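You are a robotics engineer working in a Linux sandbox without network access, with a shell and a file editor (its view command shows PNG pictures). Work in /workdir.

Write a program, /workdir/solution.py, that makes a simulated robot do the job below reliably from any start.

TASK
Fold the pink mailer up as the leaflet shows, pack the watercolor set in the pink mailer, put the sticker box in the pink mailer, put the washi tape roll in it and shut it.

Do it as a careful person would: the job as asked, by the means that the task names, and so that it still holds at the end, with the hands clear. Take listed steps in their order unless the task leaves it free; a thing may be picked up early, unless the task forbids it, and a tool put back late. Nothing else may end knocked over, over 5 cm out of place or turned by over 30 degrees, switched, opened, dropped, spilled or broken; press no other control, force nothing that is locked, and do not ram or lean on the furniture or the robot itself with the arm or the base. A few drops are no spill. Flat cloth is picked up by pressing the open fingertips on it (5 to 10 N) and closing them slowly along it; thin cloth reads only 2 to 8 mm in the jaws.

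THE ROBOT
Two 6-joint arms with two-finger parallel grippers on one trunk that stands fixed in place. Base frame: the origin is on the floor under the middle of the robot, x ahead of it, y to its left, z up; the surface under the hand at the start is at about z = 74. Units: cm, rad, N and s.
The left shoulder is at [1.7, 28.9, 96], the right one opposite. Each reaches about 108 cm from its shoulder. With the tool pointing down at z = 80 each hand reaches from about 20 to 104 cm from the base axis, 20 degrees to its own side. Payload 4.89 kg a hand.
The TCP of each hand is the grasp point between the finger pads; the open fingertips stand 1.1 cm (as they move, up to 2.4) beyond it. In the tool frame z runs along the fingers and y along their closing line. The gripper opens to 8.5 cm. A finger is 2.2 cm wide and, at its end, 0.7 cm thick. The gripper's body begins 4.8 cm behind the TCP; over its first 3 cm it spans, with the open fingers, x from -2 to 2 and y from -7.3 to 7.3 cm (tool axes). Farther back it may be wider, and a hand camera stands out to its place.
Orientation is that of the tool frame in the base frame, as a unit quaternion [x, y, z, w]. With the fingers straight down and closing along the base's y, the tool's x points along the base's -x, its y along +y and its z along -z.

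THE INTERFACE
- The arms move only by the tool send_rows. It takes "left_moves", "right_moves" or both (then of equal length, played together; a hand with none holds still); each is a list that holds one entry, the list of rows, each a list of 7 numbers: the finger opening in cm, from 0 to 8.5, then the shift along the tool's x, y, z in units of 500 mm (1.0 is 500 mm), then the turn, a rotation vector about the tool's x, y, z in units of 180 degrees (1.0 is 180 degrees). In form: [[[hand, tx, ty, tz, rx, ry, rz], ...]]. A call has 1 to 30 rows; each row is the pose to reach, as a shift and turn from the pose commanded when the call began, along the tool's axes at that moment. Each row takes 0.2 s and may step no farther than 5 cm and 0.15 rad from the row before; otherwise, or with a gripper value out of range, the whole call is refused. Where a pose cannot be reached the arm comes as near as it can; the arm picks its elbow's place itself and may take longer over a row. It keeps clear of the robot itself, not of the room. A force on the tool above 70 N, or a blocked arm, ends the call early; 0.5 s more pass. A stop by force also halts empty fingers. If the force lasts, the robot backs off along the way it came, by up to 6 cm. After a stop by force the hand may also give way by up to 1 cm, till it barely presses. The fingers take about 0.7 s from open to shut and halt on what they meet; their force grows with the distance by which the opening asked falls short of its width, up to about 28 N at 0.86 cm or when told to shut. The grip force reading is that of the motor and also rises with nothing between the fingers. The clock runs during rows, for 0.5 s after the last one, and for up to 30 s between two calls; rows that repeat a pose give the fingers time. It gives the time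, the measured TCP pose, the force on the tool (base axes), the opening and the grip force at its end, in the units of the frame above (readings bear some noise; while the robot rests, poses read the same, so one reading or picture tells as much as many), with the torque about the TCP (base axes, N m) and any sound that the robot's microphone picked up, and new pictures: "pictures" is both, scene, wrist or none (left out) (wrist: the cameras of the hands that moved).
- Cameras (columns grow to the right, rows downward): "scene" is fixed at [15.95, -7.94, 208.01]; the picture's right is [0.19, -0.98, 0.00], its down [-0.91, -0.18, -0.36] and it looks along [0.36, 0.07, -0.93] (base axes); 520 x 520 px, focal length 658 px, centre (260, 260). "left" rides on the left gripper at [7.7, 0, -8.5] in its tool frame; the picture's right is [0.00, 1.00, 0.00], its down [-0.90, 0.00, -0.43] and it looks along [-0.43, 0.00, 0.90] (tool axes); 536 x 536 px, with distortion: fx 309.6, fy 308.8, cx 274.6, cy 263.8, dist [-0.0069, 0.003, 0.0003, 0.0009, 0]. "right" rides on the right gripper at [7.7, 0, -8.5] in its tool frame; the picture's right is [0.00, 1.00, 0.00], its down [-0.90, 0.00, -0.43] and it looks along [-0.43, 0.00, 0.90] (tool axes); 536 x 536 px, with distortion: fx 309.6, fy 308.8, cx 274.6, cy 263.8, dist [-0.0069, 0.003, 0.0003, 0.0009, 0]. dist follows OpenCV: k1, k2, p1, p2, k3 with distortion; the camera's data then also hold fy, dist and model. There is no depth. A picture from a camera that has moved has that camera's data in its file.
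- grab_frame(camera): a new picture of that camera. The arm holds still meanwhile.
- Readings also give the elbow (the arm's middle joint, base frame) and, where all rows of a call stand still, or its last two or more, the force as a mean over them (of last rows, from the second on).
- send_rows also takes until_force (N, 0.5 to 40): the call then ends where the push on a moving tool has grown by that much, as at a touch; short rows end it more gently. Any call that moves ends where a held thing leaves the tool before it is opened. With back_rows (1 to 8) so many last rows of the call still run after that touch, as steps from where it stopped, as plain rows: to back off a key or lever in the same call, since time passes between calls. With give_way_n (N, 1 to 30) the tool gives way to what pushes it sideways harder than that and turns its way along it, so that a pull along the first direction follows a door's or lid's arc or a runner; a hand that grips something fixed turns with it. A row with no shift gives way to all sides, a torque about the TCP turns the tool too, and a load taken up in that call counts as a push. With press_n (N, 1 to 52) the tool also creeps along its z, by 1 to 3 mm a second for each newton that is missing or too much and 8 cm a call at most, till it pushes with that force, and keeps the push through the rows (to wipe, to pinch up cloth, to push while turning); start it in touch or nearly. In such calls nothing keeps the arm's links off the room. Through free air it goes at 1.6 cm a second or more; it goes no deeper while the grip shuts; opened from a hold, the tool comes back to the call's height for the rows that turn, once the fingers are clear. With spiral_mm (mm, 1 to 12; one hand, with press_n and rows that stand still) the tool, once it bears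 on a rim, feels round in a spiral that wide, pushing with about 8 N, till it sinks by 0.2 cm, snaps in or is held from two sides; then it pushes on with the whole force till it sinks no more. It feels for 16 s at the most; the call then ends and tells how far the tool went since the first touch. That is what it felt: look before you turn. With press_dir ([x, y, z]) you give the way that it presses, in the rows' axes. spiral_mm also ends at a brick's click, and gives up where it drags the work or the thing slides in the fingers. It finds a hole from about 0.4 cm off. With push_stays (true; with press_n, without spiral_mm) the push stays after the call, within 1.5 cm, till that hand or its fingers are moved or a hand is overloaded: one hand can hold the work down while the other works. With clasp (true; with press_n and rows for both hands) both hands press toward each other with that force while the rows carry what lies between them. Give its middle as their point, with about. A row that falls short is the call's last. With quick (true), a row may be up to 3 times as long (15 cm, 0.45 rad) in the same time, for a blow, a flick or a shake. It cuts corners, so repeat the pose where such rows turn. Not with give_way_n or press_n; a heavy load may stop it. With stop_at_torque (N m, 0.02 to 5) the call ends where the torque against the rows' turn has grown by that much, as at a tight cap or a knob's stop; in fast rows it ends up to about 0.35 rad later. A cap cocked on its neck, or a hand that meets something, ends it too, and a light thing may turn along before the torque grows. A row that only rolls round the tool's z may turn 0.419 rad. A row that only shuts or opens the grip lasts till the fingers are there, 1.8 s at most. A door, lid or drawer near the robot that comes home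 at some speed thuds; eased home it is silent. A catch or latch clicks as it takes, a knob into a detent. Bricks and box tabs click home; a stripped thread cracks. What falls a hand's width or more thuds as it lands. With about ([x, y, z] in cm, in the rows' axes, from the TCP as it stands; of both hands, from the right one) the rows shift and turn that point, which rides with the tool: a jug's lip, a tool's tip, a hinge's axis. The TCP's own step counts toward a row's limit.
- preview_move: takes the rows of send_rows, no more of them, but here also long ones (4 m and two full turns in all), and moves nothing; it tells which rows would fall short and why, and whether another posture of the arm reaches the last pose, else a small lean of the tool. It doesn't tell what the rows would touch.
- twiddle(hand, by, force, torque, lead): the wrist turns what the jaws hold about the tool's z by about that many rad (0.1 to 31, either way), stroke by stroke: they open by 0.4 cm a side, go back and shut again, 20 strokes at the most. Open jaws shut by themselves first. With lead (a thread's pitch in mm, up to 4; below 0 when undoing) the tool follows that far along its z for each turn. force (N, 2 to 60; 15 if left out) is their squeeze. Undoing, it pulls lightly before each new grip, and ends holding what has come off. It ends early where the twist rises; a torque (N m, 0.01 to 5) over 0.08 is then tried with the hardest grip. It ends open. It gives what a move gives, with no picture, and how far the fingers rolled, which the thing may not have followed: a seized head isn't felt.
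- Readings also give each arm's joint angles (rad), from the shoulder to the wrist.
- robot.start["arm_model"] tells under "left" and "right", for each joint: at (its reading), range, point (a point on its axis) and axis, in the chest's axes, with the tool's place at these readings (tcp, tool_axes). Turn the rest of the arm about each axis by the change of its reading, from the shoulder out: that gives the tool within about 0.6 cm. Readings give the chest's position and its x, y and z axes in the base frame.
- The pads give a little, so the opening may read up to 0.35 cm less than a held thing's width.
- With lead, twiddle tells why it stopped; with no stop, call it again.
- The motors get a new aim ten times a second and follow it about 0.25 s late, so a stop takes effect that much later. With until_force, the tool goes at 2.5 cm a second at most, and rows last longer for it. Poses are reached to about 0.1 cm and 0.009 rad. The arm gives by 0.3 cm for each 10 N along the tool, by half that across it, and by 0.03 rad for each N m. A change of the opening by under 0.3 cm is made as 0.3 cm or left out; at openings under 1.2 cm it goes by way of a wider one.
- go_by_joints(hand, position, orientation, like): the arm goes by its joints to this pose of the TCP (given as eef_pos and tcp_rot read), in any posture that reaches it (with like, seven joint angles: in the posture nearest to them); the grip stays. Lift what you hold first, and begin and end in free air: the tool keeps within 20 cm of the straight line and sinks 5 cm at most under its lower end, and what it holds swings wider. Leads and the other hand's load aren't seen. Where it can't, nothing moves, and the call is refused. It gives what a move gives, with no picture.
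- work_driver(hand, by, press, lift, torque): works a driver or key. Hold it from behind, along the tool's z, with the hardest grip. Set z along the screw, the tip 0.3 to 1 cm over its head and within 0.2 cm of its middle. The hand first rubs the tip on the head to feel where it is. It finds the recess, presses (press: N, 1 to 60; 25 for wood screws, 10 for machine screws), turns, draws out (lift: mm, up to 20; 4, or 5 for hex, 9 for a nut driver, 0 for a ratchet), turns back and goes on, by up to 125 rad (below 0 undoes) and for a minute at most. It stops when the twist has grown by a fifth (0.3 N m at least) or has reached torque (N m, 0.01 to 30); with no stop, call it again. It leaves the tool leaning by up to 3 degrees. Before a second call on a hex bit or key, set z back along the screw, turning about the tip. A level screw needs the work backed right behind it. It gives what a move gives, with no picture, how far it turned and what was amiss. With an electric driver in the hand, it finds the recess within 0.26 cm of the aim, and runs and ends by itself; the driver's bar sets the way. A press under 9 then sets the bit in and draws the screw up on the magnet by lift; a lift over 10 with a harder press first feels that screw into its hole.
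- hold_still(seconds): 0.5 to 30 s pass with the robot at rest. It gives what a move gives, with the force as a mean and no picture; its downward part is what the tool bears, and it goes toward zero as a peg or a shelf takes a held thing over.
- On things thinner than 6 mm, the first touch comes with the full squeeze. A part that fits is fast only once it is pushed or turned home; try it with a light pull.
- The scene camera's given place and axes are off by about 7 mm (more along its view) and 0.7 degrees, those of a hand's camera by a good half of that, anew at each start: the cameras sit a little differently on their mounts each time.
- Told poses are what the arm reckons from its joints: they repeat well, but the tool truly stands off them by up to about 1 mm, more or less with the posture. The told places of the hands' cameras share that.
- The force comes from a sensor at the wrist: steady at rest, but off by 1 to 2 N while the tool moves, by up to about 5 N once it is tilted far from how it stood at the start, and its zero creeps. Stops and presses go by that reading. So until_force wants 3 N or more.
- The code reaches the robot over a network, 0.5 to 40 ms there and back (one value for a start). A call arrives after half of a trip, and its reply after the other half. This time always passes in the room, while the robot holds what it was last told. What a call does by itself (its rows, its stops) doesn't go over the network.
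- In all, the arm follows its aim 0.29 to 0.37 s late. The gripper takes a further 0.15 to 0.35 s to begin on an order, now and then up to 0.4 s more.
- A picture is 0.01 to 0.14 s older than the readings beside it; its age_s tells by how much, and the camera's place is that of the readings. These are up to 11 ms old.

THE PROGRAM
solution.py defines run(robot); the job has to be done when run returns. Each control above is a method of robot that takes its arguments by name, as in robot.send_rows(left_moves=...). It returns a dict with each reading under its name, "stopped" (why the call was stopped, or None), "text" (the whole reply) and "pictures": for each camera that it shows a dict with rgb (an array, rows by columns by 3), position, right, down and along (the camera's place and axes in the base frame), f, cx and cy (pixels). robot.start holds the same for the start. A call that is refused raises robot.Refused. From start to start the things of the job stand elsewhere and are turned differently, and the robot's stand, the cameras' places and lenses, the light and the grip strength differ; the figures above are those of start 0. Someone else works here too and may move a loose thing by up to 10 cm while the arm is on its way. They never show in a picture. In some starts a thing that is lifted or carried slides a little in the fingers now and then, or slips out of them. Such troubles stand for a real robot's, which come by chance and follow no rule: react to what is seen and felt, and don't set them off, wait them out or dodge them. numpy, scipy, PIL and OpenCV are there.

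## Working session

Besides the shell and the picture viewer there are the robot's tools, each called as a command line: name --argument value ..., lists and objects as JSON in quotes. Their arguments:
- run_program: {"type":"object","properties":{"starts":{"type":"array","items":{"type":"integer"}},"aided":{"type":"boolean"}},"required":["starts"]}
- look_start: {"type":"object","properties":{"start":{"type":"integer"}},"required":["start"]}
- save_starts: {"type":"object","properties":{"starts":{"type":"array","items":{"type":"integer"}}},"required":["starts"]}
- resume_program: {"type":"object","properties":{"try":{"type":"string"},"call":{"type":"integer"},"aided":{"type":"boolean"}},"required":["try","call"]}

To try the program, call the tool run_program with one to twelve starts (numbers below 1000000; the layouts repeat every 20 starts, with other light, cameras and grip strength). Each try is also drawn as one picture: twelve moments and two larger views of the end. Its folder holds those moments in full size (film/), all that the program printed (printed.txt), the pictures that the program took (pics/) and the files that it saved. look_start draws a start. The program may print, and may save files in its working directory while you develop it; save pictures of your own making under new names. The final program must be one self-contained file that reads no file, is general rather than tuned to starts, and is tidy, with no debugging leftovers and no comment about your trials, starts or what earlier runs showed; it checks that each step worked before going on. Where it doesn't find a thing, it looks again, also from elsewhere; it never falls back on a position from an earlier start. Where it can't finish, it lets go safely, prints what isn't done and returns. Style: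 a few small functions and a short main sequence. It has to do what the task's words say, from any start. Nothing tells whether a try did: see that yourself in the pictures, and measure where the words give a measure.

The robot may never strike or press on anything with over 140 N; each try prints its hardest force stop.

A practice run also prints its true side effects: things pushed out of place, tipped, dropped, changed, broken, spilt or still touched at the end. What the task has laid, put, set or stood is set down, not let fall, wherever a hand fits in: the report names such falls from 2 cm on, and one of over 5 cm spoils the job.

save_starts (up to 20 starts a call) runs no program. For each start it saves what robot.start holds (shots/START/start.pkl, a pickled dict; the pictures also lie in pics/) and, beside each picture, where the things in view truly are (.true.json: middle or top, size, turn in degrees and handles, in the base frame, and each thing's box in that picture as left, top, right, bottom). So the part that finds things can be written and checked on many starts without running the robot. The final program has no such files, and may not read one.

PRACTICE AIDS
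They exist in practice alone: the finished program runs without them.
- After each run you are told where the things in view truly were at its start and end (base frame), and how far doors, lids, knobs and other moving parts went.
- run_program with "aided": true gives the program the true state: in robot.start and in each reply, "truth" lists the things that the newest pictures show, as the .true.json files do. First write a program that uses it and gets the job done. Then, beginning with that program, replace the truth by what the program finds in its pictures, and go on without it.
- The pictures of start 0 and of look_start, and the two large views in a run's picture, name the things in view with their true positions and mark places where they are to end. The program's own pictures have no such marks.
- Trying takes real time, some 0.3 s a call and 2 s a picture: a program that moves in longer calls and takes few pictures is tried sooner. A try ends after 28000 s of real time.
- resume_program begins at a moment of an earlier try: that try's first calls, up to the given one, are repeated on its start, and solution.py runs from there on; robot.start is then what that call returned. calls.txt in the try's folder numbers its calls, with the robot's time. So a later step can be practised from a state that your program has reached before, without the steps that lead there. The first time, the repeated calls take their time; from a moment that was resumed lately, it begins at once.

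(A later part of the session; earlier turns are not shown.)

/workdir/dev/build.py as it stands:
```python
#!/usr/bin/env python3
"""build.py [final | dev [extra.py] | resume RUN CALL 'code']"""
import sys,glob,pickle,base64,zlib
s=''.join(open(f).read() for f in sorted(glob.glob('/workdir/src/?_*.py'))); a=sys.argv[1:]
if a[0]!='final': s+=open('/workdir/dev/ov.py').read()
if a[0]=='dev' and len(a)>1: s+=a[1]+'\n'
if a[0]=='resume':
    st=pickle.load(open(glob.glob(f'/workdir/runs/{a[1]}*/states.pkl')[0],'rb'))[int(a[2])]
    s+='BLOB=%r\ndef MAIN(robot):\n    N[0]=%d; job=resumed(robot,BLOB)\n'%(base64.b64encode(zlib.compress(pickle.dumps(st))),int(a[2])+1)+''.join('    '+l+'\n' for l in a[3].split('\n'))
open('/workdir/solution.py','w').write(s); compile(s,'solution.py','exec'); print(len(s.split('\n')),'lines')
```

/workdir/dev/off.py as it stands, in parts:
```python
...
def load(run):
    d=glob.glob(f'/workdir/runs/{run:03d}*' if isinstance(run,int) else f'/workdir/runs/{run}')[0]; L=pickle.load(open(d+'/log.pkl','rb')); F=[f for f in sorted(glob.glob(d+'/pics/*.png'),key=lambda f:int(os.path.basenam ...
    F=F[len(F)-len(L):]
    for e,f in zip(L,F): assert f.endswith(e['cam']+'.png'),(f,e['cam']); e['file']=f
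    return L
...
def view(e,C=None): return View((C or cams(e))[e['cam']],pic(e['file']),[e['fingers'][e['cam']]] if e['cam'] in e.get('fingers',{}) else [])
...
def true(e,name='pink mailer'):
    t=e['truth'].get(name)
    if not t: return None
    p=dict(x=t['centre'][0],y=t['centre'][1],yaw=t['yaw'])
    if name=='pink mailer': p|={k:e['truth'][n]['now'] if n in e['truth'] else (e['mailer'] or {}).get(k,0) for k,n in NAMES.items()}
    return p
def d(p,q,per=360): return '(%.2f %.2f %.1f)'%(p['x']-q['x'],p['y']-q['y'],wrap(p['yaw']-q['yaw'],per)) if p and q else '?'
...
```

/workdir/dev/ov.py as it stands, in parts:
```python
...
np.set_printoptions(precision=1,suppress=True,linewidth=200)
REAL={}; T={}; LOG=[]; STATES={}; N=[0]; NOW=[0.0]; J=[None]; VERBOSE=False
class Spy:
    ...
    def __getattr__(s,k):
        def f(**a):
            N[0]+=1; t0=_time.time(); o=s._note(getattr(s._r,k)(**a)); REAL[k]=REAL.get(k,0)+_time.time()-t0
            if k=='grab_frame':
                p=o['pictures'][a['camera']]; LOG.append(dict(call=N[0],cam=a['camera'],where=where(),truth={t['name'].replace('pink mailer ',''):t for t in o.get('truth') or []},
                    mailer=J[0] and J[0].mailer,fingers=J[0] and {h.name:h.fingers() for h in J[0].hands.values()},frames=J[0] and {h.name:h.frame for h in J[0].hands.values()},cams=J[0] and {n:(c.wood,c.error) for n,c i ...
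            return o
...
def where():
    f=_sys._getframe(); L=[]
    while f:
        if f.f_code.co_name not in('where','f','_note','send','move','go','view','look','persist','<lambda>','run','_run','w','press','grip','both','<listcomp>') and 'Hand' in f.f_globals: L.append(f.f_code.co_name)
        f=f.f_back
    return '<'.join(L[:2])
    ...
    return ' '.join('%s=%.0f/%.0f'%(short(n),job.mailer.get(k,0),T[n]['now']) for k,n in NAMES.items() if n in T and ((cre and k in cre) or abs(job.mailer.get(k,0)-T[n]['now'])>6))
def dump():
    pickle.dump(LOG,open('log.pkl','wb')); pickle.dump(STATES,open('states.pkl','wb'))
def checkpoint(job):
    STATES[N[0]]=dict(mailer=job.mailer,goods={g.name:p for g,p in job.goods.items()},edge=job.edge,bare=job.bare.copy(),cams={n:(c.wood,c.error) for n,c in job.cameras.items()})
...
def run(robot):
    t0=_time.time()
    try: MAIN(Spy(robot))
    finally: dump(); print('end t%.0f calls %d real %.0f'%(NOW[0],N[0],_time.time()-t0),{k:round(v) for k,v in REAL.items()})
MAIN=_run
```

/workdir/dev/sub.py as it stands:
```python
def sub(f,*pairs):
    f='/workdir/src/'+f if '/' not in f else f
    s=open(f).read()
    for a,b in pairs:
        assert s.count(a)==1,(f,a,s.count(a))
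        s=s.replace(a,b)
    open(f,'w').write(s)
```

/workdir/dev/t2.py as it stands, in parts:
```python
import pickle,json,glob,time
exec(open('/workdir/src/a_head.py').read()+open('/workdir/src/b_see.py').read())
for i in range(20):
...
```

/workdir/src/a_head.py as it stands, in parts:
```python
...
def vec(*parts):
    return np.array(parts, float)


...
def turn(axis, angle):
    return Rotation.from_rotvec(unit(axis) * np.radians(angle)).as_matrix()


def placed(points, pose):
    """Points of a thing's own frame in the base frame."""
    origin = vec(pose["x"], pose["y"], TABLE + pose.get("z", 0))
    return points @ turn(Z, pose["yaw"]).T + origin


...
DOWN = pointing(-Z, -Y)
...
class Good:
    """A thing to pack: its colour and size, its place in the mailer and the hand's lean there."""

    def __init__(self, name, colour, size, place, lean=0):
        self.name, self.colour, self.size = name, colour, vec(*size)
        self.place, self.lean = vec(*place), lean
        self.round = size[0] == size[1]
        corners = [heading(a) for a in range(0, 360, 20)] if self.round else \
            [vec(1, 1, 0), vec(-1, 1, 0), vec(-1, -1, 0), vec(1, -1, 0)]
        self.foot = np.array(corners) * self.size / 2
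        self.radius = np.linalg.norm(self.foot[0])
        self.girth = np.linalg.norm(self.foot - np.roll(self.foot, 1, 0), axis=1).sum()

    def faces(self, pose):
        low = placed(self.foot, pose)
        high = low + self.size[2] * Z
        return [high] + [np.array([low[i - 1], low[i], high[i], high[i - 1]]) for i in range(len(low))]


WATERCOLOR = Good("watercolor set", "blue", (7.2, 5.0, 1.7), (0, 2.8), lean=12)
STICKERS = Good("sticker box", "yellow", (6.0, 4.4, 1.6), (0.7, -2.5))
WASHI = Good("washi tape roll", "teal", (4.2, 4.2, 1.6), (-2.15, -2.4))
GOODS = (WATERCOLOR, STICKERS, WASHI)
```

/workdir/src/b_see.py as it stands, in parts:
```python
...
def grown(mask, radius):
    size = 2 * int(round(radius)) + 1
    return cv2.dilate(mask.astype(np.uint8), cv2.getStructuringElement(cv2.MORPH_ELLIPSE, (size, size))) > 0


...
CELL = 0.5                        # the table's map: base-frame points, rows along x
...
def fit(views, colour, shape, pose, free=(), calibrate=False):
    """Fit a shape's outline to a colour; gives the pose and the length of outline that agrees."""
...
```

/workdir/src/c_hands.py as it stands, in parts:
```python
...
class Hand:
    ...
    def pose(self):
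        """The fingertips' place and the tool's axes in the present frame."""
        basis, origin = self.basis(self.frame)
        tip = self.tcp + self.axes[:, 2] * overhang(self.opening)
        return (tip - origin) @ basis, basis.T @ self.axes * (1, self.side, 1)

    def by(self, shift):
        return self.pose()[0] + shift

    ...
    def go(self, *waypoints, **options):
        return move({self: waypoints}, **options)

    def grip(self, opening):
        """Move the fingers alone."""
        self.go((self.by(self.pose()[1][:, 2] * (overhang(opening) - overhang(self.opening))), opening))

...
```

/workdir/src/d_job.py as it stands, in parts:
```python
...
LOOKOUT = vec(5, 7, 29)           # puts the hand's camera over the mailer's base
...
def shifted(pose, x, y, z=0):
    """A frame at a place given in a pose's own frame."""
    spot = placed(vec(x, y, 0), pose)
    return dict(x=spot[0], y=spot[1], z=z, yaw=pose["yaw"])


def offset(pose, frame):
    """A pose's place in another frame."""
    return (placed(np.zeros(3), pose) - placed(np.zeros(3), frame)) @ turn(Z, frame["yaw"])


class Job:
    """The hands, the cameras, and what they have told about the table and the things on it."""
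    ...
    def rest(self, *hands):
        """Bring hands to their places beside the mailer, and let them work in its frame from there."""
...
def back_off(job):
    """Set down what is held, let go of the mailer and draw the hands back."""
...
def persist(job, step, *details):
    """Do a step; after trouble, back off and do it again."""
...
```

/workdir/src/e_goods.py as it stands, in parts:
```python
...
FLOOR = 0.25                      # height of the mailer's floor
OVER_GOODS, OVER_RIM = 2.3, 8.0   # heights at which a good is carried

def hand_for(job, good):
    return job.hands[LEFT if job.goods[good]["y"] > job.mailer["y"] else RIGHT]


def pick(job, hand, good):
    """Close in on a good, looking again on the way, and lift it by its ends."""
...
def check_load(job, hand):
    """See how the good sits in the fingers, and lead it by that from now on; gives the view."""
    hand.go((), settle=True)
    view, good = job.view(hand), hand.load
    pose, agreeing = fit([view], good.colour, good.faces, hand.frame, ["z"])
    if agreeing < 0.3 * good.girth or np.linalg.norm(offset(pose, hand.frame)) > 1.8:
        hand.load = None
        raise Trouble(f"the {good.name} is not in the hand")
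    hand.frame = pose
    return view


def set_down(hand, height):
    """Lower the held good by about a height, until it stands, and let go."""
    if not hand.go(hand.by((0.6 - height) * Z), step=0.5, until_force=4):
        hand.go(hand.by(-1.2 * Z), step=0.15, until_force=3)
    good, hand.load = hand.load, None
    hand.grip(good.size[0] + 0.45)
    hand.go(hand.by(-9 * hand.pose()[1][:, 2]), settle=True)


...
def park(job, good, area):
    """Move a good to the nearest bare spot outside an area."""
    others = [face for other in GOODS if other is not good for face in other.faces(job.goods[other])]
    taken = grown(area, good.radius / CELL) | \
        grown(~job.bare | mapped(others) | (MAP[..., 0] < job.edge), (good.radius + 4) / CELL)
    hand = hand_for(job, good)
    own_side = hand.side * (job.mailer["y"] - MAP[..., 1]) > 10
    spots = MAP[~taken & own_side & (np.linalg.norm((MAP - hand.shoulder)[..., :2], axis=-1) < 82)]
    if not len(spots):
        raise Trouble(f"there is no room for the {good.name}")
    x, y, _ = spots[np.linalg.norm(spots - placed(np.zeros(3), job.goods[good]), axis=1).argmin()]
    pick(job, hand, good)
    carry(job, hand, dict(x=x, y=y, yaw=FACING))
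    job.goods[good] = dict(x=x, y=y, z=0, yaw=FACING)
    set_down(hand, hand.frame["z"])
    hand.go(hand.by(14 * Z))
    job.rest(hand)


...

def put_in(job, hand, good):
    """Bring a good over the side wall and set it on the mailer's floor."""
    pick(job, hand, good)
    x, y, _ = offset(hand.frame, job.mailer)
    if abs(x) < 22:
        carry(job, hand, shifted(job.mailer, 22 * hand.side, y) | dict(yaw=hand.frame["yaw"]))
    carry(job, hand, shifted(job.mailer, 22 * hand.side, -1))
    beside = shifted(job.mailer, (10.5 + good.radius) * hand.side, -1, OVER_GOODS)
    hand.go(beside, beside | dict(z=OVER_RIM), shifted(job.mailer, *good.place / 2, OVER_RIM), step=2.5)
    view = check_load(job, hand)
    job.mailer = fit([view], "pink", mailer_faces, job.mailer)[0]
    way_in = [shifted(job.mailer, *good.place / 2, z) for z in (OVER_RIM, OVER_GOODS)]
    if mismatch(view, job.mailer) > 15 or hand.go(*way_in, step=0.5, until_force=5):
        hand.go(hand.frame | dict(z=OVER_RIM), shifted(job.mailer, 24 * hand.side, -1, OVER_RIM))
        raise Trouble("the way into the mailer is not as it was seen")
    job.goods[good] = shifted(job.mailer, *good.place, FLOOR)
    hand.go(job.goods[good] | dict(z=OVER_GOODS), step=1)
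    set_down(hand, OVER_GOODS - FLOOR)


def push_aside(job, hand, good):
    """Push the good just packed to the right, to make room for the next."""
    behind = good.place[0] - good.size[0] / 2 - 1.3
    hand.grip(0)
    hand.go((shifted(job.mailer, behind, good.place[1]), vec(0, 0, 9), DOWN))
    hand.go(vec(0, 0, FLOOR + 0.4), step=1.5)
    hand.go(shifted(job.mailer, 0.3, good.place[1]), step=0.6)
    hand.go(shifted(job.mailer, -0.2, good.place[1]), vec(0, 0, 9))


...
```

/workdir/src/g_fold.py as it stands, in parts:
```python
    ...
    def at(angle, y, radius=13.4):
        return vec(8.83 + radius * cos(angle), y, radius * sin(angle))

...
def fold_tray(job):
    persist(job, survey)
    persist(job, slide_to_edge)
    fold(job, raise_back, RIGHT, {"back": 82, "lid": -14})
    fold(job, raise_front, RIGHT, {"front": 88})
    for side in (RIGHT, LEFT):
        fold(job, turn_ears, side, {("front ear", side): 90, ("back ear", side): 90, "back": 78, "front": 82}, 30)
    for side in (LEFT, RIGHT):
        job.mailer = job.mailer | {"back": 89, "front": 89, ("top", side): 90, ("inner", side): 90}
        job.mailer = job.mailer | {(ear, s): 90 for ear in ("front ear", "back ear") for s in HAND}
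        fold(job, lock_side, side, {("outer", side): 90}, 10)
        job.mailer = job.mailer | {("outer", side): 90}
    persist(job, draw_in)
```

```bash
cd /workdir/dev; python3 - <<'E'
exec(open('off.py').read())
for r in ('037_start28','037_start4'):
  L=load(r)
  for i,e in enumerate(L):
    if not e['where'].startswith('check_load'): continue
    v=view(e); fr=e['frames'][e['cam']]
    g=min((g for g in GOODS if g.name in e['truth']),key=lambda g:np.hypot(e['truth'][g.name]['centre'][0]-fr['x'],e['truth'][g.name]['centre'][1]-fr['y']))
    t=true(e,g.name); tz=e['truth'][g.name]['centre'][2]-74-g.size[2]/2
    per=1 if g.round else 180
    def loc(p): return offset(p,t|dict(yaw=fr['yaw'],z=tz))
    p1,a1=fit([v],g.colour,g.faces,fr|dict(z=tz)); p2,a2=fit([v],g.colour,g.faces,fr,['z'])
    print(r[4:],i,g.name[:5],e['where'][11:],'frame',loc(fr),'zfixed',loc(p1),'%.0f'%a1,'zfree',loc(p2),'%.0f'%a2, 'girth %.0f'%g.girth)
    if 'put_in' in e['where']:
        m=true(e); p,a=fit([v],'pink',mailer_faces,e['mailer']); print('      mailer',d(e['mailer'],m),'->',d(p,m),a)
E
```

```text
start28 21 water pick frame [ 0.05 -0.14 -0.05] zfixed [-0.08 -0.06  0.  ] 24 zfree [-0.09  0.32 -0.42] 26 girth 24
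start28 22 water put_in frame [-0.1   0.32 -0.35] zfixed [0.04 0.05 0.  ] 26 zfree [-0.11  0.79 -0.68] 25 girth 24
      mailer (0.52 0.07 -0.6) -> (0.02 0.06 -0.5) 105.2
start28 26 stick pick frame [0.13 0.17 0.1 ] zfixed [0.12 0.13 0.  ] 32 zfree [ 0.11  0.27 -0.18] 31 girth 21
start28 27 stick put_in frame [-0.02  0.29 -0.3 ] zfixed [0.   0.08 0.  ] 28 zfree [ 0.    0.23 -0.25] 30 girth 21
      mailer (0.53 0.10 -0.6) -> (0.18 0.08 -0.6) 95.2
start28 31 washi pick frame [0.07 0.12 0.1 ] zfixed [-0.    0.15  0.  ] 16 zfree [-0.04 -0.1   0.28] 15 girth 13
start28 32 washi put_in frame [-0.1  -0.18  0.2 ] zfixed [-0.08  0.17  0.  ] 12 zfree [-0.11 -0.06  0.25] 10 girth 13
      mailer (0.54 0.05 -0.6) -> (0.11 0.06 -0.5) 94.0
start4 10 washi pick frame [ 0.04 -0.17  0.  ] zfixed [-0.01 -0.19  0.  ] 17 zfree [ 0.03 -0.32  0.14] 17 girth 13
start4 24 water pick frame [0.09 0.05 0.05] zfixed [-0.02  0.1   0.  ] 28 zfree [-0.02  0.25 -0.18] 27 girth 24
start4 25 water put_in frame [-0.08  0.16 -0.25] zfixed [ 0.02 -0.03  0.  ] 32 zfree [-0.02  0.25 -0.29] 33 girth 24
      mailer (0.56 -0.11 -0.4) -> (0.11 -0.01 -0.3) 98.0
start4 29 stick pick frame [ 0.04 -0.06  0.  ] zfixed [-0.06 -0.13  0.  ] 29 zfree [-0.06  0.02 -0.21] 28 girth 21
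start4 30 stick put_in frame [-0.16  0.02 -0.2 ] zfixed [-0.05 -0.22  0.  ] 30 zfree [-0.06 -0.04 -0.26] 30 girth 21
      mailer (0.57 -0.10 -0.5) -> (-0.01 0.02 -0.3) 94.0
start4 34 washi pick frame [-0.03 -0.09  0.  ] zfixed [-0.08 -0.17  0.  ] 16 zfree [-0.06 -0.38  0.19] 17 girth 13
start4 35 washi put_in frame [-0.06 -0.53  0.2 ] zfixed [-0.06 -0.13  0.  ] 11 zfree [-0.14 -0.51  0.33] 10 girth 13
      mailer (0.57 -0.12 -0.3) -> (0.01 0.07 -0.3) 97.60000000000001
```

```bash
cd /workdir/dev; python3 - <<'E'
exec(open('off.py').read())
for r in ('037_start28','037_start4'):
  L=load(r)
  for i,e in enumerate(L):
    if not (e['where'].startswith('see_mailer') or e['where']=='check_load<put_in') or e['mailer'].get(('outer',-1),0)<50: continue
    v=view(e); m=true(e); out=[]
    for fa in (89,92,94):
        p,a=fit([v],'pink',mailer_faces,e['mailer']|{'front':fa},['lid'])
        out.append('%s l%.0f/%.0f a%.0f'%(d(p,m),p['lid'],m['lid'],a))
    print(r[4:],i,e['where'][:14],'fw %.0f'%m['front'],*out)
E
```

```text
start28 15 see_mailer<fol fw 89 (0.17 0.13 -0.3) l-15/-15 a130 (0.07 0.12 -0.1) l-16/-15 a125 (0.14 0.12 -0.2) l-16/-15 a116
start28 16 see_mailer<fol fw 89 (0.22 -0.04 -0.4) l-11/-15 a88 (0.13 -0.03 -0.5) l-11/-15 a113 (-0.00 -0.03 -0.5) l-12/-15 a114
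start28 17 see_mailer<dra fw 89 (0.52 0.07 -0.7) l-10/-15 a98 (0.15 0.08 -0.6) l-11/-15 a123 (-0.00 0.07 -0.6) l-12/-15 a125
start28 22 check_load<put fw 91 (0.02 0.06 -0.5) l-7/-15 a103 (0.03 0.06 -0.6) l-7/-15 a98 (0.03 0.06 -0.6) l-7/-15 a98
start28 23 see_mailer<pac fw 89 (0.53 0.10 -0.6) l-10/-15 a98 (0.18 0.10 -0.6) l-11/-15 a115 (0.01 0.10 -0.6) l-12/-15 a124
start28 27 check_load<put fw 91 (0.18 0.08 -0.6) l-10/-15 a95 (0.18 0.08 -0.6) l-10/-15 a91 (0.18 0.08 -0.6) l-10/-15 a91
start28 28 see_mailer<pac fw 89 (0.54 0.05 -0.6) l-10/-15 a98 (0.17 0.06 -0.6) l-11/-15 a122 (0.02 0.05 -0.6) l-12/-15 a126
start28 32 check_load<put fw 91 (0.11 0.06 -0.5) l-8/-15 a94 (0.11 0.06 -0.6) l-8/-15 a92 (0.11 0.06 -0.6) l-8/-15 a92
start28 33 see_mailer<pac fw 89 (0.56 0.07 -0.7) l-10/-15 a97 (0.21 0.07 -0.6) l-11/-15 a116 (0.04 0.06 -0.5) l-12/-15 a124
start28 34 see_mailer<fol fw 89 (0.59 0.03 0.9) l-8/-12 a90 (0.27 0.04 0.6) l-9/-12 a103 (0.08 0.03 0.4) l-10/-12 a105
start28 35 see_mailer<fol fw 89 (0.52 0.00 -0.3) l-8/-12 a90 (0.19 0.00 -0.5) l-9/-12 a100 (-0.02 0.00 -0.6) l-10/-12 a105
start28 36 see_mailer<fol fw 89 (0.64 0.05 -0.0) l-16/-20 a103 (0.29 0.04 -0.2) l-18/-20 a111 (0.08 0.04 -0.3) l-20/-20 a113
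start28 37 see_mailer<fol fw 89 (0.04 0.02 -0.6) l90/82 a96 (-0.10 0.01 -0.3) l81/82 a156 (-0.20 0.01 -0.4) l90/82 a124
start4 19 see_mailer<fol fw 89 (0.09 0.07 -0.5) l-15/-15 a124 (-0.01 0.06 -0.3) l-16/-15 a128 (0.05 0.06 -0.4) l-16/-15 a117
start4 20 see_mailer<fol fw 89 (0.44 -0.13 0.6) l-12/-16 a92 (0.20 -0.10 0.4) l-13/-16 a118 (0.04 -0.10 0.3) l-14/-16 a136
start4 21 see_mailer<dra fw 89 (0.57 -0.11 -0.4) l-11/-16 a102 (0.21 -0.08 -0.4) l-13/-16 a126 (0.07 -0.09 -0.4) l-14/-16 a126
start4 25 check_load<put fw 91 (0.11 -0.00 -0.3) l-14/-16 a98 (0.11 -0.01 -0.3) l-15/-16 a94 (0.11 -0.00 -0.4) l-14/-16 a94
start4 26 see_mailer<pac fw 89 (0.56 -0.10 -0.5) l-11/-16 a104 (0.21 -0.09 -0.4) l-13/-16 a123 (0.05 -0.08 -0.4) l-14/-16 a128
start4 30 check_load<put fw 91 (-0.01 0.02 -0.3) l-11/-16 a94 (-0.01 0.02 -0.3) l-11/-16 a93 (-0.01 0.02 -0.3) l-11/-16 a93
start4 31 see_mailer<pac fw 89 (0.56 -0.12 -0.3) l-11/-16 a105 (0.22 -0.10 -0.4) l-13/-16 a128 (0.07 -0.11 -0.3) l-14/-16 a132
start4 35 check_load<put fw 91 (0.01 0.07 -0.4) l-9/-16 a99 (0.02 0.07 -0.4) l-9/-16 a94 (0.02 0.07 -0.4) l-8/-16 a93
start4 36 see_mailer<pac fw 89 (0.54 -0.11 -0.3) l-11/-16 a102 (0.21 -0.08 -0.4) l-13/-16 a125 (0.03 -0.10 -0.2) l-14/-16 a131
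start4 37 see_mailer<fol fw 89 (0.60 -0.12 0.5) l-8/-13 a89 (0.23 -0.11 0.0) l-10/-13 a108 (0.08 -0.11 -0.2) l-10/-13 a107
start4 38 see_mailer<fol fw 89 (0.55 -0.03 0.9) l-8/-13 a93 (0.18 -0.02 0.5) l-9/-13 a97 (0.03 -0.04 0.5) l-10/-13 a96
start4 39 see_mailer<fol fw 89 (0.52 -0.08 0.6) l-16/-21 a101 (0.18 -0.08 0.3) l-18/-21 a113 (-0.04 -0.09 0.3) l-20/-21 a112
start4 40 see_mailer<fol fw 89 (0.04 -0.07 -0.0) l90/92 a83 (-0.04 -0.08 0.1) l84/92 a149 (-0.16 -0.08 0.1) l93/92 a131
```

```bash
cd /workdir/dev
python3 - <<'E'
from sub import sub
sub('a_head.py',
('''    """A thing to pack: its colour and size, its place in the mailer and the hand's lean there."""

    def __init__(self, name, colour, size, place, lean=0):
        self.name, self.colour, self.size = name, colour, vec(*size)
        self.place, self.lean = vec(*place), lean
''','''    """A thing to pack: its colour, size and place, and how the hand keeps clear of the walls there."""

    def __init__(self, name, colour, size, place, lean=0, tilt=0):
        self.name, self.colour, self.size, self.place = name, colour, vec(*size), vec(*place)
        self.lean, self.tilt = lean, tilt     # of the wrist, to the front and to the right
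'''),
("        low = placed(self.foot, pose)\n","        low = placed(self.foot, pose | dict(yaw=0) if self.round else pose)\n"),
('''(7.2, 5.0, 1.7), (0, 2.8), lean=12)''','''(7.2, 5.0, 1.7), (0, 3.0), lean=12)'''),
('''(0.7, -2.5))''','''(0.7, -1.85))'''),
('''(-2.15, -2.4))''','''(-3.5, -1.85), tilt=12)'''))
sub('e_goods.py',
('''fit([view], good.colour, good.faces, hand.frame, ["z"])''','''fit([view], good.colour, good.faces, hand.frame)'''),
('''    if not hand.go(hand.by((0.6 - height) * Z), step=0.5, until_force=4):
        hand.go(hand.by(-1.2 * Z), step=0.15, until_force=3)
''','''    if height <= HOVER or not hand.go(hand.by((HOVER - height) * Z), step=0.5, until_force=4):
        hand.go(hand.by(-2 * HOVER * Z), step=0.15, until_force=3)
'''),
("OVER_GOODS, OVER_RIM = 2.3, 8.0   # heights at which a good is carried","HOVER, OVER_GOODS, OVER_RIM = 0.8, 2.3, 8.0                   # heights at which a good is carried"),
('''def put_in(job, hand, good):
    """Bring a good over the side wall and set it on the mailer's floor."""
    pick(job, hand, good)
    x, y, _''','''def bring(job, hand, good):
    """Carry the held good to the mailer's side, and over the wall."""
    x, y, _'''),
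('''shifted(job.mailer, *good.place / 2, OVER_RIM), step=2.5)
    view = check_load(job, hand)
''','''shifted(job.mailer, *good.place / 2, OVER_RIM), step=2.5)


def put_in(job, hand, good):
    """Lower a good into the mailer, move it back to leave the front free for the flap, and set it down."""
    pick(job, hand, good)
    bring(job, hand, good)
    view = check_load(job, hand)
'''),
('''    job.goods[good] = shifted(job.mailer, *good.place, FLOOR)
    hand.go(job.goods[good] | dict(z=OVER_GOODS), step=1)
    set_down(hand, OVER_GOODS - FLOOR)
''','''    x, y = good.place
    tilted = turn(Y, good.tilt * hand.side) @ hand.pose()[1]
    hand.go((shifted(job.mailer, x, y - 0.7, OVER_GOODS), tilted), shifted(job.mailer, x, y - 0.7, FLOOR + HOVER),
            shifted(job.mailer, x, y, FLOOR + HOVER), step=0.6)
    job.goods[good] = shifted(job.mailer, x, y, FLOOR)
    set_down(hand, HOVER)
'''),
('''    behind = good.place[0] - good.size[0] / 2 - 1.3
    hand.grip(0)
    hand.go((shifted(job.mailer, behind, good.place[1]), vec(0, 0, 9), DOWN))
    hand.go(vec(0, 0, FLOOR + 0.4), step=1.5)
    hand.go(shifted(job.mailer, 0.3, good.place[1]), step=0.6)
    hand.go(shifted(job.mailer, -0.2, good.place[1]), vec(0, 0, 9))
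''','''    def at(x, z):
        return shifted(job.mailer, x, good.place[1]), vec(0, 0, z), DOWN, 0

    behind = good.place[0] - good.size[0] / 2 - 1.7
    hand.grip(0)
    hand.go(at(behind, 9), at(behind, 3))
    hand.go(at(behind, FLOOR + 0.4), at(-0.6, FLOOR + 0.4), step=0.7)
    hand.go(at(-1, 2), at(-1, 9))
'''))
sub('g_fold.py',
('''        job.mailer = job.mailer | {"back": 89, "front": 89, ("top", side): 90, ("inner", side): 90}
''','''        # From above, the front wall seems to lean in: its cut edge is not pink.
        job.mailer = job.mailer | {"back": 89, "front": 94, ("top", side): 90, ("inner", side): 90}
'''))
E
cat dry2.py
```

```text
"""kinematic dry run of src: python3 dry2.py layouts [part]"""
import sys,glob,traceback,pickle,numpy as np,kin,dry,lay
src=''.join(open(f).read() for f in sorted(glob.glob('/workdir/src/?_*.py'))); exec(compile(src,'prog','exec'))
EDGE={0:39.4,1:49.6,2:55,3:39.5,4:39.5,5:49.5,6:39.8,7:44.7,8:55.3,9:49.3,10:49.7,11:44.4,12:49,13:49.6,14:39.5,15:39.9,16:45,17:39.5,18:44.5,19:39.8}
class F(dry.Fake):
    def reply(s):
        o=super().reply(); o['arm_model']=kin.AM; o['pictures']={}; o['heard']=s.__dict__.get('sound'); return o
class V:
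    def __init__(s,*a): pass
Job.view=lambda s,n=None:V(); mismatch=lambda *a:0
fit=lambda views,c,sh,pose,*a,**k:(dict(pose),400); fit_mailer=lambda v,p,c:(dict(p),400)
def survey(job):
    job.mailer=P('pink mailer'); job.edge=job.robot.edge; job.bare|=(MAP[...,0]>job.edge)&(MAP[...,0]<job.edge+46)&(abs(MAP[...,1]+5)<48)
    job.goods={g:P(g.name) for g in GOODS}
    for g,p in job.goods.items(): p['yaw']=FACING+wrap(p['yaw']-FACING,180)*(not g.round)
    frame=squared(shifted(job.mailer,*MIDDLE)); job.rest()
    for hand in job.hands.values():
        job.look(hand,frame,vec(28,-2,30)); job.look(hand,frame,vec(8,-6,22),pointing(-Z,heading(-10))); job.look(hand,frame,vec(0,-6,24),pointing(-Z,heading(190))); job.rest(hand)
find_good=lambda views,good,h=0:dict(JOB.goods[good])
for i in map(int,sys.argv[1].split(',')):
    TT=lay.truth(i); P=lambda n:dict(x=TT[n]['centre'][0],y=TT[n]['centre'][1],yaw=TT[n]['yaw'])
    r=F(EDGE[i]); JOB=Job(r); print('== layout',i)
    part=sys.argv[2] if len(sys.argv)>2 else 'all'
    if part=='slide':
        survey(JOB); g=choose_goal(JOB); print(g['y'],[x.name for x in in_the_way(JOB,swept_area(JOB,g))]); slide_to_edge(JOB)
    else:
        if len(sys.argv)>3: choose_goal=lambda job:dict(x=job.edge+INSET,y=float(sys.argv[3]),yaw=FACING)
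        fold_tray(JOB); [pack(JOB,g) for g in GOODS]; shut(JOB)
    print('time %.0f calls %d'%(r.t,r.calls))
```

```bash
cd /workdir/dev; python3 - <<'E'
from sub import sub
sub('/workdir/dev/ov.py',
("            if k=='grab_frame':\n","""            if k!='grab_frame' and J[0]: TRACE.append(dict(call=N[0],where=where(),t=NOW[0],frames={h.name:h.frame for h in J[0].hands.values()},stop=o.get('stopped'),args={x:y for x,y in a.items() if 'moves' not in x},who=[x[0] for x in a if 'moves' in x],**{x:y for x,y in o.items() if x.startswith(('left','right'))}))
            if k=='grab_frame':
"""),
("REAL={};","TRACE=[]; REAL={};"),
("def dump():\n","def dump():\n    pickle.dump(TRACE,open('trace.pkl','wb'))\n"),
("print('end t%.0f calls %d real %.0f'%(NOW[0],N[0],_time.time()-t0),{k:round(v) for k,v in REAL.items()})","print('end t%.0f calls %d real %.0f'%(NOW[0],N[0],_time.time()-t0),_time.strftime('%H:%M',_time.gmtime(t0)))"))
E
python3 dry2.py 4,8 all 2>&1 | tail -12
./build.py dev '
def MAIN(robot):
    job=Job(robot)
    try:
        persist(job,survey); persist(job,slide_to_edge)
        def shift(job,g):
            hand=hand_for(job,g); pick(job,hand,g); p=hand.frame
            hand.go(p|dict(z=8),shifted(p,0,-3,8),p,step=2.5); check_load(job,hand); set_down(hand,OVER_GOODS); hand.go(hand.by(14*Z)); job.rest(hand)
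        persist(job,shift,WATERCOLOR)
    except Trouble as t: print("gave up",t); back_off(job)
'
```

```text
== layout 4
trouble: the blank does not come to the table's edge
time 940 calls 450
== layout 8
time 700 calls 271
1271 lines
```

```bash
cd /workdir/dev; python3 - <<'E'
from sub import sub
sub('e_goods.py',("grown(area, good.radius / CELL) | ","grown(area, (good.radius + 1.5) / CELL) | "))
E
python3 dry2.py 0,1,2,3,4,5,6,7,8,9,10,11,12,13,14,15,16,17,18,19 slide 2>&1 | tr '\n' ' '
cat > t1.txt <<'E'
def MAIN(robot):
    job=Job(robot)
    try:
        persist(job,survey); persist(job,slide_to_edge)
        def shift(job,g):
            hand=hand_for(job,g); pick(job,hand,g); p=hand.frame
            hand.go(p|dict(z=8),shifted(p,0,-3,8),p,step=2.5); check_load(job,hand); set_down(hand,OVER_GOODS); hand.go(hand.by(14*Z)); job.rest(hand)
        persist(job,shift,WATERCOLOR)
    except Trouble as t: print("gave up",t); back_off(job)
E
./build.py dev "$(cat t1.txt)"
```

```text
== layout 0 -2 [] time 48 calls 20 == layout 1 0 ['sticker box'] time 95 calls 46 == layout 2 2 ['watercolor set'] time 74 calls 37 == layout 3 -2 ['sticker box', 'washi tape roll'] time 98 calls 52 == layout 4 -2 ['washi tape roll'] time 72 calls 37 == layout 5 2 ['watercolor set'] time 75 calls 37 == layout 6 0 ['watercolor set'] time 94 calls 46 == layout 7 -2 [] time 47 calls 20 == layout 8 2 [] time 48 calls 20 == layout 9 0 ['watercolor set'] time 74 calls 37 == layout 10 4 ['watercolor set'] time 72 calls 37 == layout 11 4 [] time 48 calls 20 == layout 12 2 [] time 49 calls 20 == layout 13 0 ['sticker box', 'washi tape roll'] time 92 calls 52 == layout 14 0 ['washi tape roll'] time 73 calls 37 == layout 15 0 ['watercolor set'] time 92 calls 46 == layout 16 0 ['watercolor set'] time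 75 calls 37 == layout 17 0 ['sticker box'] time 73 calls 37 == layout 18 4 [] time 48 calls 20 == layout 19 0 ['watercolor set'] time 75 calls 37 1269 lines
```

run_program --starts '[21,26,35,25,32,23,20,27,22,33,39,30]' --aided true

```text
start 21: the program ran to its end; ended at 134 s after 84 calls; force stops 0; side effects: none; picture: runs/038_start21/film.png
truly, at the start (base frame, cm): pink mailer middle [78.4, -8.5, 74.1], turned 65.0 degrees; watercolor set middle [70.2, 29.5, 74.8], turned 27.0 degrees; pink mailer inside top [78.0, -8.4, 74.3], turned 65.0 degrees; sticker box middle [57.1, -18.6, 74.8], turned 172.0 degrees; washi tape roll middle [69.0, -36.5, 74.8], turned 78.0 degrees; pink mailer tuck flap middle [54.8, 2.5, 74.1], turned to -0.0 degrees (shut 90.0, open 0.0); pink mailer right lid wing middle [66.6, 8.1, 74.1], turned to 0.0 degrees (shut 90.0, open 0.0); pink mailer left inner wall middle [70.3, -25.9, 74.1], turned to 0.0 degrees (shut 90.0, open 0.0); pink mailer lid middle [62.4, -1.1, 74.1], turned to -0.0 degrees (shut 90.0, open 0.0); pink mailer left wall top middle [71.8, -22.7, 74.1], turned to 0.0 degrees (shut 90.0, open 0.0); cup lid middle [58.0, 39.0, 75.1], turned 90.0 degrees; pink mailer left outer wall middle [73.3, -19.5, 74.1], turned to -0.0 degrees (shut 90.0, open 0.0); pink mailer right back ear middle [75.1, 5.1, 74.1], turned to 0.0 degrees (shut 90.0, open 0.0); pink mailer left front ear middle [81.7, -22.2, 74.1], turned to -0.0 degrees (shut 90.0, open 0.0); yellow painting t-shirt middle [74.7, -63.0, 76.2], its own corners (two of the hem, then the upper outer ends) [[69.6, -65.3, 74.3], [75.1, -62.4, 74.2], [77.9, -69.2, 74.1], [70.3, -51.5, 74.1]], the middle of its top edge [79.2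, -59.5, 74.2], 22% lying open; cup lid middle [66.2, 39.0, 75.1], turned 90.0 degrees
truly, at the end (base frame, cm): pink mailer middle [51.9, -0.7, 74.2], turned -89.0 degrees; watercolor set middle [70.3, 29.6, 74.8], turned 26.0 degrees; pink mailer inside top [52.3, -0.7, 74.3], turned -89.0 degrees; sticker box middle [57.6, -33.0, 74.8], turned 90.0 degrees; washi tape roll middle [69.0, -36.5, 74.8], turned 78.0 degrees; pink mailer left inner wall middle [51.5, 18.5, 74.2], turned to 0.0 degrees (shut 90.0, open 0.0); pink mailer right inner wall middle [52.4, -19.9, 74.2], turned to 0.0 degrees (shut 90.0, open 0.0); pink mailer left wall top middle [51.5, 15.0, 74.2], turned to -0.0 degrees (shut 90.0, open 0.0); pink mailer right wall top middle [52.3, -16.4, 74.2], turned to -0.0 degrees (shut 90.0, open 0.0); pink mailer left outer wall middle [51.6, 11.4, 74.2], turned to 0.0 degrees (shut 90.0, open 0.0); pink mailer right outer wall middle [52.2, -12.8, 74.2], turned to 0.0 degrees (shut 90.0, open 0.0); cup lid middle [58.0, 39.0, 75.1], turned 90.0 degrees; pink mailer left back ear middle [60.4, 10.5, 74.2], turned to 0.0 degrees (shut 90.0, open 0.0); pink mailer right front ear middle [43.4, -11.9, 74.1], turned to 0.0 degrees (shut 90.0, open 0.0); pink mailer left front ear middle [42.9, 10.1, 74.1], turned to 0.0 degrees (shut 90.0, open 0.0); pink mailer right back ear middle [60.9, -11.5, 74.2], turned to 0.0 degrees (shut 90.0, open 0.0)
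truly, parts that move: pink mailer tuck flap turns from 90 (shut) to 0 (open) degrees: -0 at the start, -0 to -0 on the way, 0 at the end; pink mailer right lid wing turns from 90 (shut) to 0 (open) degrees: 0 at the start, 0 to 0 on the way, 0 at the end; pink mailer left inner wall turns from 90 (shut) to 0 (open) degrees: 0 at the start, 0 to 0 on the way, 0 at the end; pink mailer lid turns from 90 (shut) to 0 (open) degrees: -0 at the start, -0 to -0 on the way, 0 at the end; pink mailer left wall top turns from 90 (shut) to 0 (open) degrees: 0 at the start, 0 to 0 on the way, -0 at the end; pink mailer left outer wall turns from 90 (shut) to 0 (open) degrees: -0 at the start, -0 to -0 on the way, 0 at the end; pink mailer right back ear turns from 90 (shut) to 0 (open) degrees: 0 at the start, 0 to 0 on the way, 0 at the end; pink mailer left front ear turns from 90 (shut) to 0 (open) degrees: -0 at the start, -0 to -0 on the way, 0 at the end
 16 survey edge 49.70 (-0.03 -0.03 -0.1) (0.15 -0.03 -0.4) (-0.02 0.00 0.4) (0.04 0.09 0.0)
    goal y 0 ['stick']
 19 t 35 slide_to_edge: [78.4 -8.5 65](-0.04 0.01 -0.3) mm3 
 40 t 66 slide_to_edge: [78.4 -8.5 65](-0.04 0.03 -0.2) mm3 
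 52 t 87 slide_to_edge: [66.3 -6.2 1](-0.00 0.03 0.0) mm3 
 64 t106 slide_to_edge: [51.9 -0.7 -89](-0.04 0.02 0.1) mm2 
end t134 calls 84 real 569 14:35

start 26: the program ran to its end; ended at 159 s after 104 calls; force stops 0; side effects: none; picture: runs/038_start26/film.png
truly, at the start (base frame, cm): pink mailer middle [59.2, -10.9, 74.1], turned 134.0 degrees; watercolor set middle [70.1, 12.2, 74.8], turned 26.0 degrees; pink mailer inside top [58.9, -11.1, 74.3], turned 134.0 degrees; sticker box middle [80.5, -39.0, 74.8], turned -121.0 degrees; washi tape roll middle [49.5, -51.4, 74.8], turned -149.0 degrees; pink mailer right front ear middle [57.8, 3.1, 74.1], turned to -0.0 degrees (shut 90.0, open 0.0); cup lid middle [64.4, 29.0, 75.1], turned 90.0 degrees; pink mailer front wall middle [65.6, -4.7, 74.1], turned to 0.0 degrees (shut 90.0, open 0.0); cup lid middle [56.2, 29.0, 75.1], turned 90.0 degrees; pink mailer right outer wall middle [50.8, -2.2, 74.1], turned to -0.0 degrees (shut 90.0, open 0.0); cup lid middle [72.6, 29.0, 75.1], turned 90.0 degrees; pink mailer right wall top middle [48.3, 0.4, 74.1], turned to 0.0 degrees (shut 90.0, open 0.0); pink mailer right inner wall middle [45.8, 2.9, 74.1], turned to 0.0 degrees (shut 90.0, open 0.0); cup lid middle [48.0, 29.0, 75.1], turned 90.0 degrees; poaching cup middle [64.4, 37.5, 75.8], turned -90.0 degrees; poaching cup middle [56.2, 37.5, 75.8], turned -90.0 degrees
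truly, at the end (base frame, cm): pink mailer middle [41.9, -1.6, 74.2], turned -91.0 degrees; watercolor set middle [81.9, 15.9, 74.8], turned 90.0 degrees; pink mailer inside top [42.3, -1.6, 74.3], turned -91.0 degrees; sticker box middle [80.5, -39.0, 74.8], turned -121.0 degrees; washi tape roll middle [49.5, -51.4, 74.8], turned -149.0 degrees; pink mailer right inner wall middle [41.6, -20.8, 74.2], turned to 0.0 degrees (shut 90.0, open 0.0); pink mailer left inner wall middle [42.3, 17.6, 74.2], turned to 0.0 degrees (shut 90.0, open 0.0); cup lid middle [48.0, 29.0, 75.1], turned 90.0 degrees; pink mailer right wall top middle [41.6, -17.3, 74.2], turned to 0.0 degrees (shut 90.0, open 0.0); pink mailer left wall top middle [42.2, 14.0, 74.2], turned to -0.0 degrees (shut 90.0, open 0.0); pink mailer right outer wall middle [41.7, -13.7, 74.2], turned to 0.0 degrees (shut 90.0, open 0.0); pink mailer left outer wall middle [42.1, 10.5, 74.2], turned to 0.0 degrees (shut 90.0, open 0.0); poaching cup middle [48.0, 37.5, 75.8], turned -90.0 degrees; cup lid middle [56.2, 29.0, 75.1], turned 90.0 degrees; pink mailer right back ear middle [50.5, -12.8, 74.2], turned to 0.0 degrees (shut 90.0, open 0.0); pink mailer left front ear middle [33.4, 9.5, 74.1], turned to 0.0 degrees (shut 90.0, open 0.0)
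truly, parts that move: pink mailer right front ear turns from 90 (shut) to 0 (open) degrees: -0 at the start, -0 to -0 on the way, -0 at the end; pink mailer front wall turns from 90 (shut) to 0 (open) degrees: 0 at the start, 0 to 0 on the way, -0 at the end; pink mailer right outer wall turns from 90 (shut) to 0 (open) degrees: -0 at the start, -0 to -0 on the way, 0 at the end; pink mailer right wall top turns from 90 (shut) to 0 (open) degrees: 0 at the start, 0 to 0 on the way, 0 at the end; pink mailer right inner wall turns from 90 (shut) to 0 (open) degrees: 0 at the start, 0 to 0 on the way, 0 at the end; pink mailer left lid wing turns from 90 (shut) to 0 (open) degrees: 0 at the start, 0 to 0 on the way, 0 at the end; pink mailer left back ear turns from 90 (shut) to 0 (open) degrees: 0 at the start, 0 to 0 on the way, -0 at the end; pink mailer left inner wall turns from 90 (shut) to 0 (open) degrees: 0 at the start, 0 to 0 on the way, 0 at the end
 24 survey edge 39.62 (-0.02 0.05 0.3) (-0.06 0.05 1.9) (0.15 0.03 -0.8) (0.13 0.04 0.0)
    goal y -2 ['water']
 27 t 43 slide_to_edge: [59.3 -10.8 134](0.09 0.06 0.5) mm3 
 48 t 73 slide_to_edge: [59.3 -10.9 135](0.10 0.04 0.6) mm3 
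 60 t 93 slide_to_edge: [55.9 4.1 180](0.23 0.10 0.5) mm2 
 72 t113 slide_to_edge: [41.2 -1.0 263](0.09 0.06 0.4) mm1 
 84 t132 slide_to_edge: [42.0 -1.6 269](0.08 0.01 0.1) mm1 
end t159 calls 104 real 682 14:35

start 35: the program ran to its end; ended at 188 s after 125 calls; force stops 1, the hardest at 70 N; side effects: none; picture: runs/038_start35/film.png
truly, at the start (base frame, cm): pink mailer middle [61.7, -9.3, 74.1], turned 61.0 degrees; watercolor set middle [56.9, 21.4, 74.8], turned -118.0 degrees; pink mailer inside top [61.4, -9.2, 74.3], turned 61.0 degrees; sticker box middle [74.6, -34.4, 74.8], turned -120.0 degrees; washi tape roll middle [56.1, -36.9, 74.8], turned 115.0 degrees; pink mailer left inner wall middle [52.4, -26.2, 74.1], turned to 0.0 degrees (shut 90.0, open 0.0); pink mailer right lid wing middle [51.1, 8.0, 74.1], turned to 0.0 degrees (shut 90.0, open 0.0); pink mailer left wall top middle [54.1, -23.1, 74.1], turned to 0.0 degrees (shut 90.0, open 0.0); pink mailer right back ear middle [59.4, 4.5, 74.1], turned to 0.0 degrees (shut 90.0, open 0.0); pink mailer left outer wall middle [55.9, -19.9, 74.1], turned to -0.0 degrees (shut 90.0, open 0.0); pink mailer right inner wall middle [71.0, 7.5, 74.1], turned to 0.0 degrees (shut 90.0, open 0.0); cup lid middle [56.2, 34.0, 75.1], turned 90.0 degrees; pink mailer right wall top middle [69.3, 4.4, 74.1], turned to 0.0 degrees (shut 90.0, open 0.0); pink mailer left front ear middle [64.1, -23.2, 74.1], turned to -0.0 degrees (shut 90.0, open 0.0); cup lid middle [64.4, 34.0, 75.1], turned 90.0 degrees; pink mailer right outer wall middle [67.6, 1.2, 74.1], turned to -0.0 degrees (shut 90.0, open 0.0)
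truly, at the end (base frame, cm): pink mailer middle [42.0, -0.4, 74.2], turned -89.0 degrees; watercolor set middle [80.6, 24.9, 74.8], turned -89.0 degrees; pink mailer inside top [42.4, -0.4, 74.3], turned -89.0 degrees; sticker box middle [74.6, -34.4, 74.8], turned -120.0 degrees; washi tape roll middle [56.1, -36.9, 74.8], turned 115.0 degrees; pink mailer left inner wall middle [41.7, 18.8, 74.2], turned to 0.0 degrees (shut 90.0, open 0.0); pink mailer right inner wall middle [42.2, -19.6, 74.2], turned to 0.0 degrees (shut 90.0, open 0.0); pink mailer left wall top middle [41.8, 15.3, 74.2], turned to 0.0 degrees (shut 90.0, open 0.0); pink mailer right wall top middle [42.2, -16.1, 74.2], turned to 0.0 degrees (shut 90.0, open 0.0); cup lid middle [48.0, 34.0, 75.1], turned 90.0 degrees; pink mailer left outer wall middle [41.8, 11.7, 74.2], turned to 0.0 degrees (shut 90.0, open 0.0); pink mailer right outer wall middle [42.1, -12.5, 74.2], turned to 0.0 degrees (shut 90.0, open 0.0); cup lid middle [56.2, 34.0, 75.1], turned 90.0 degrees; pink mailer left back ear middle [50.6, 10.7, 74.2], turned to 0.0 degrees (shut 90.0, open 0.0); pink mailer right front ear middle [33.4, -11.5, 74.1], turned to 0.0 degrees (shut 90.0, open 0.0); pink mailer left front ear middle [33.1, 10.5, 74.1], turned to 0.0 degrees (shut 90.0, open 0.0)
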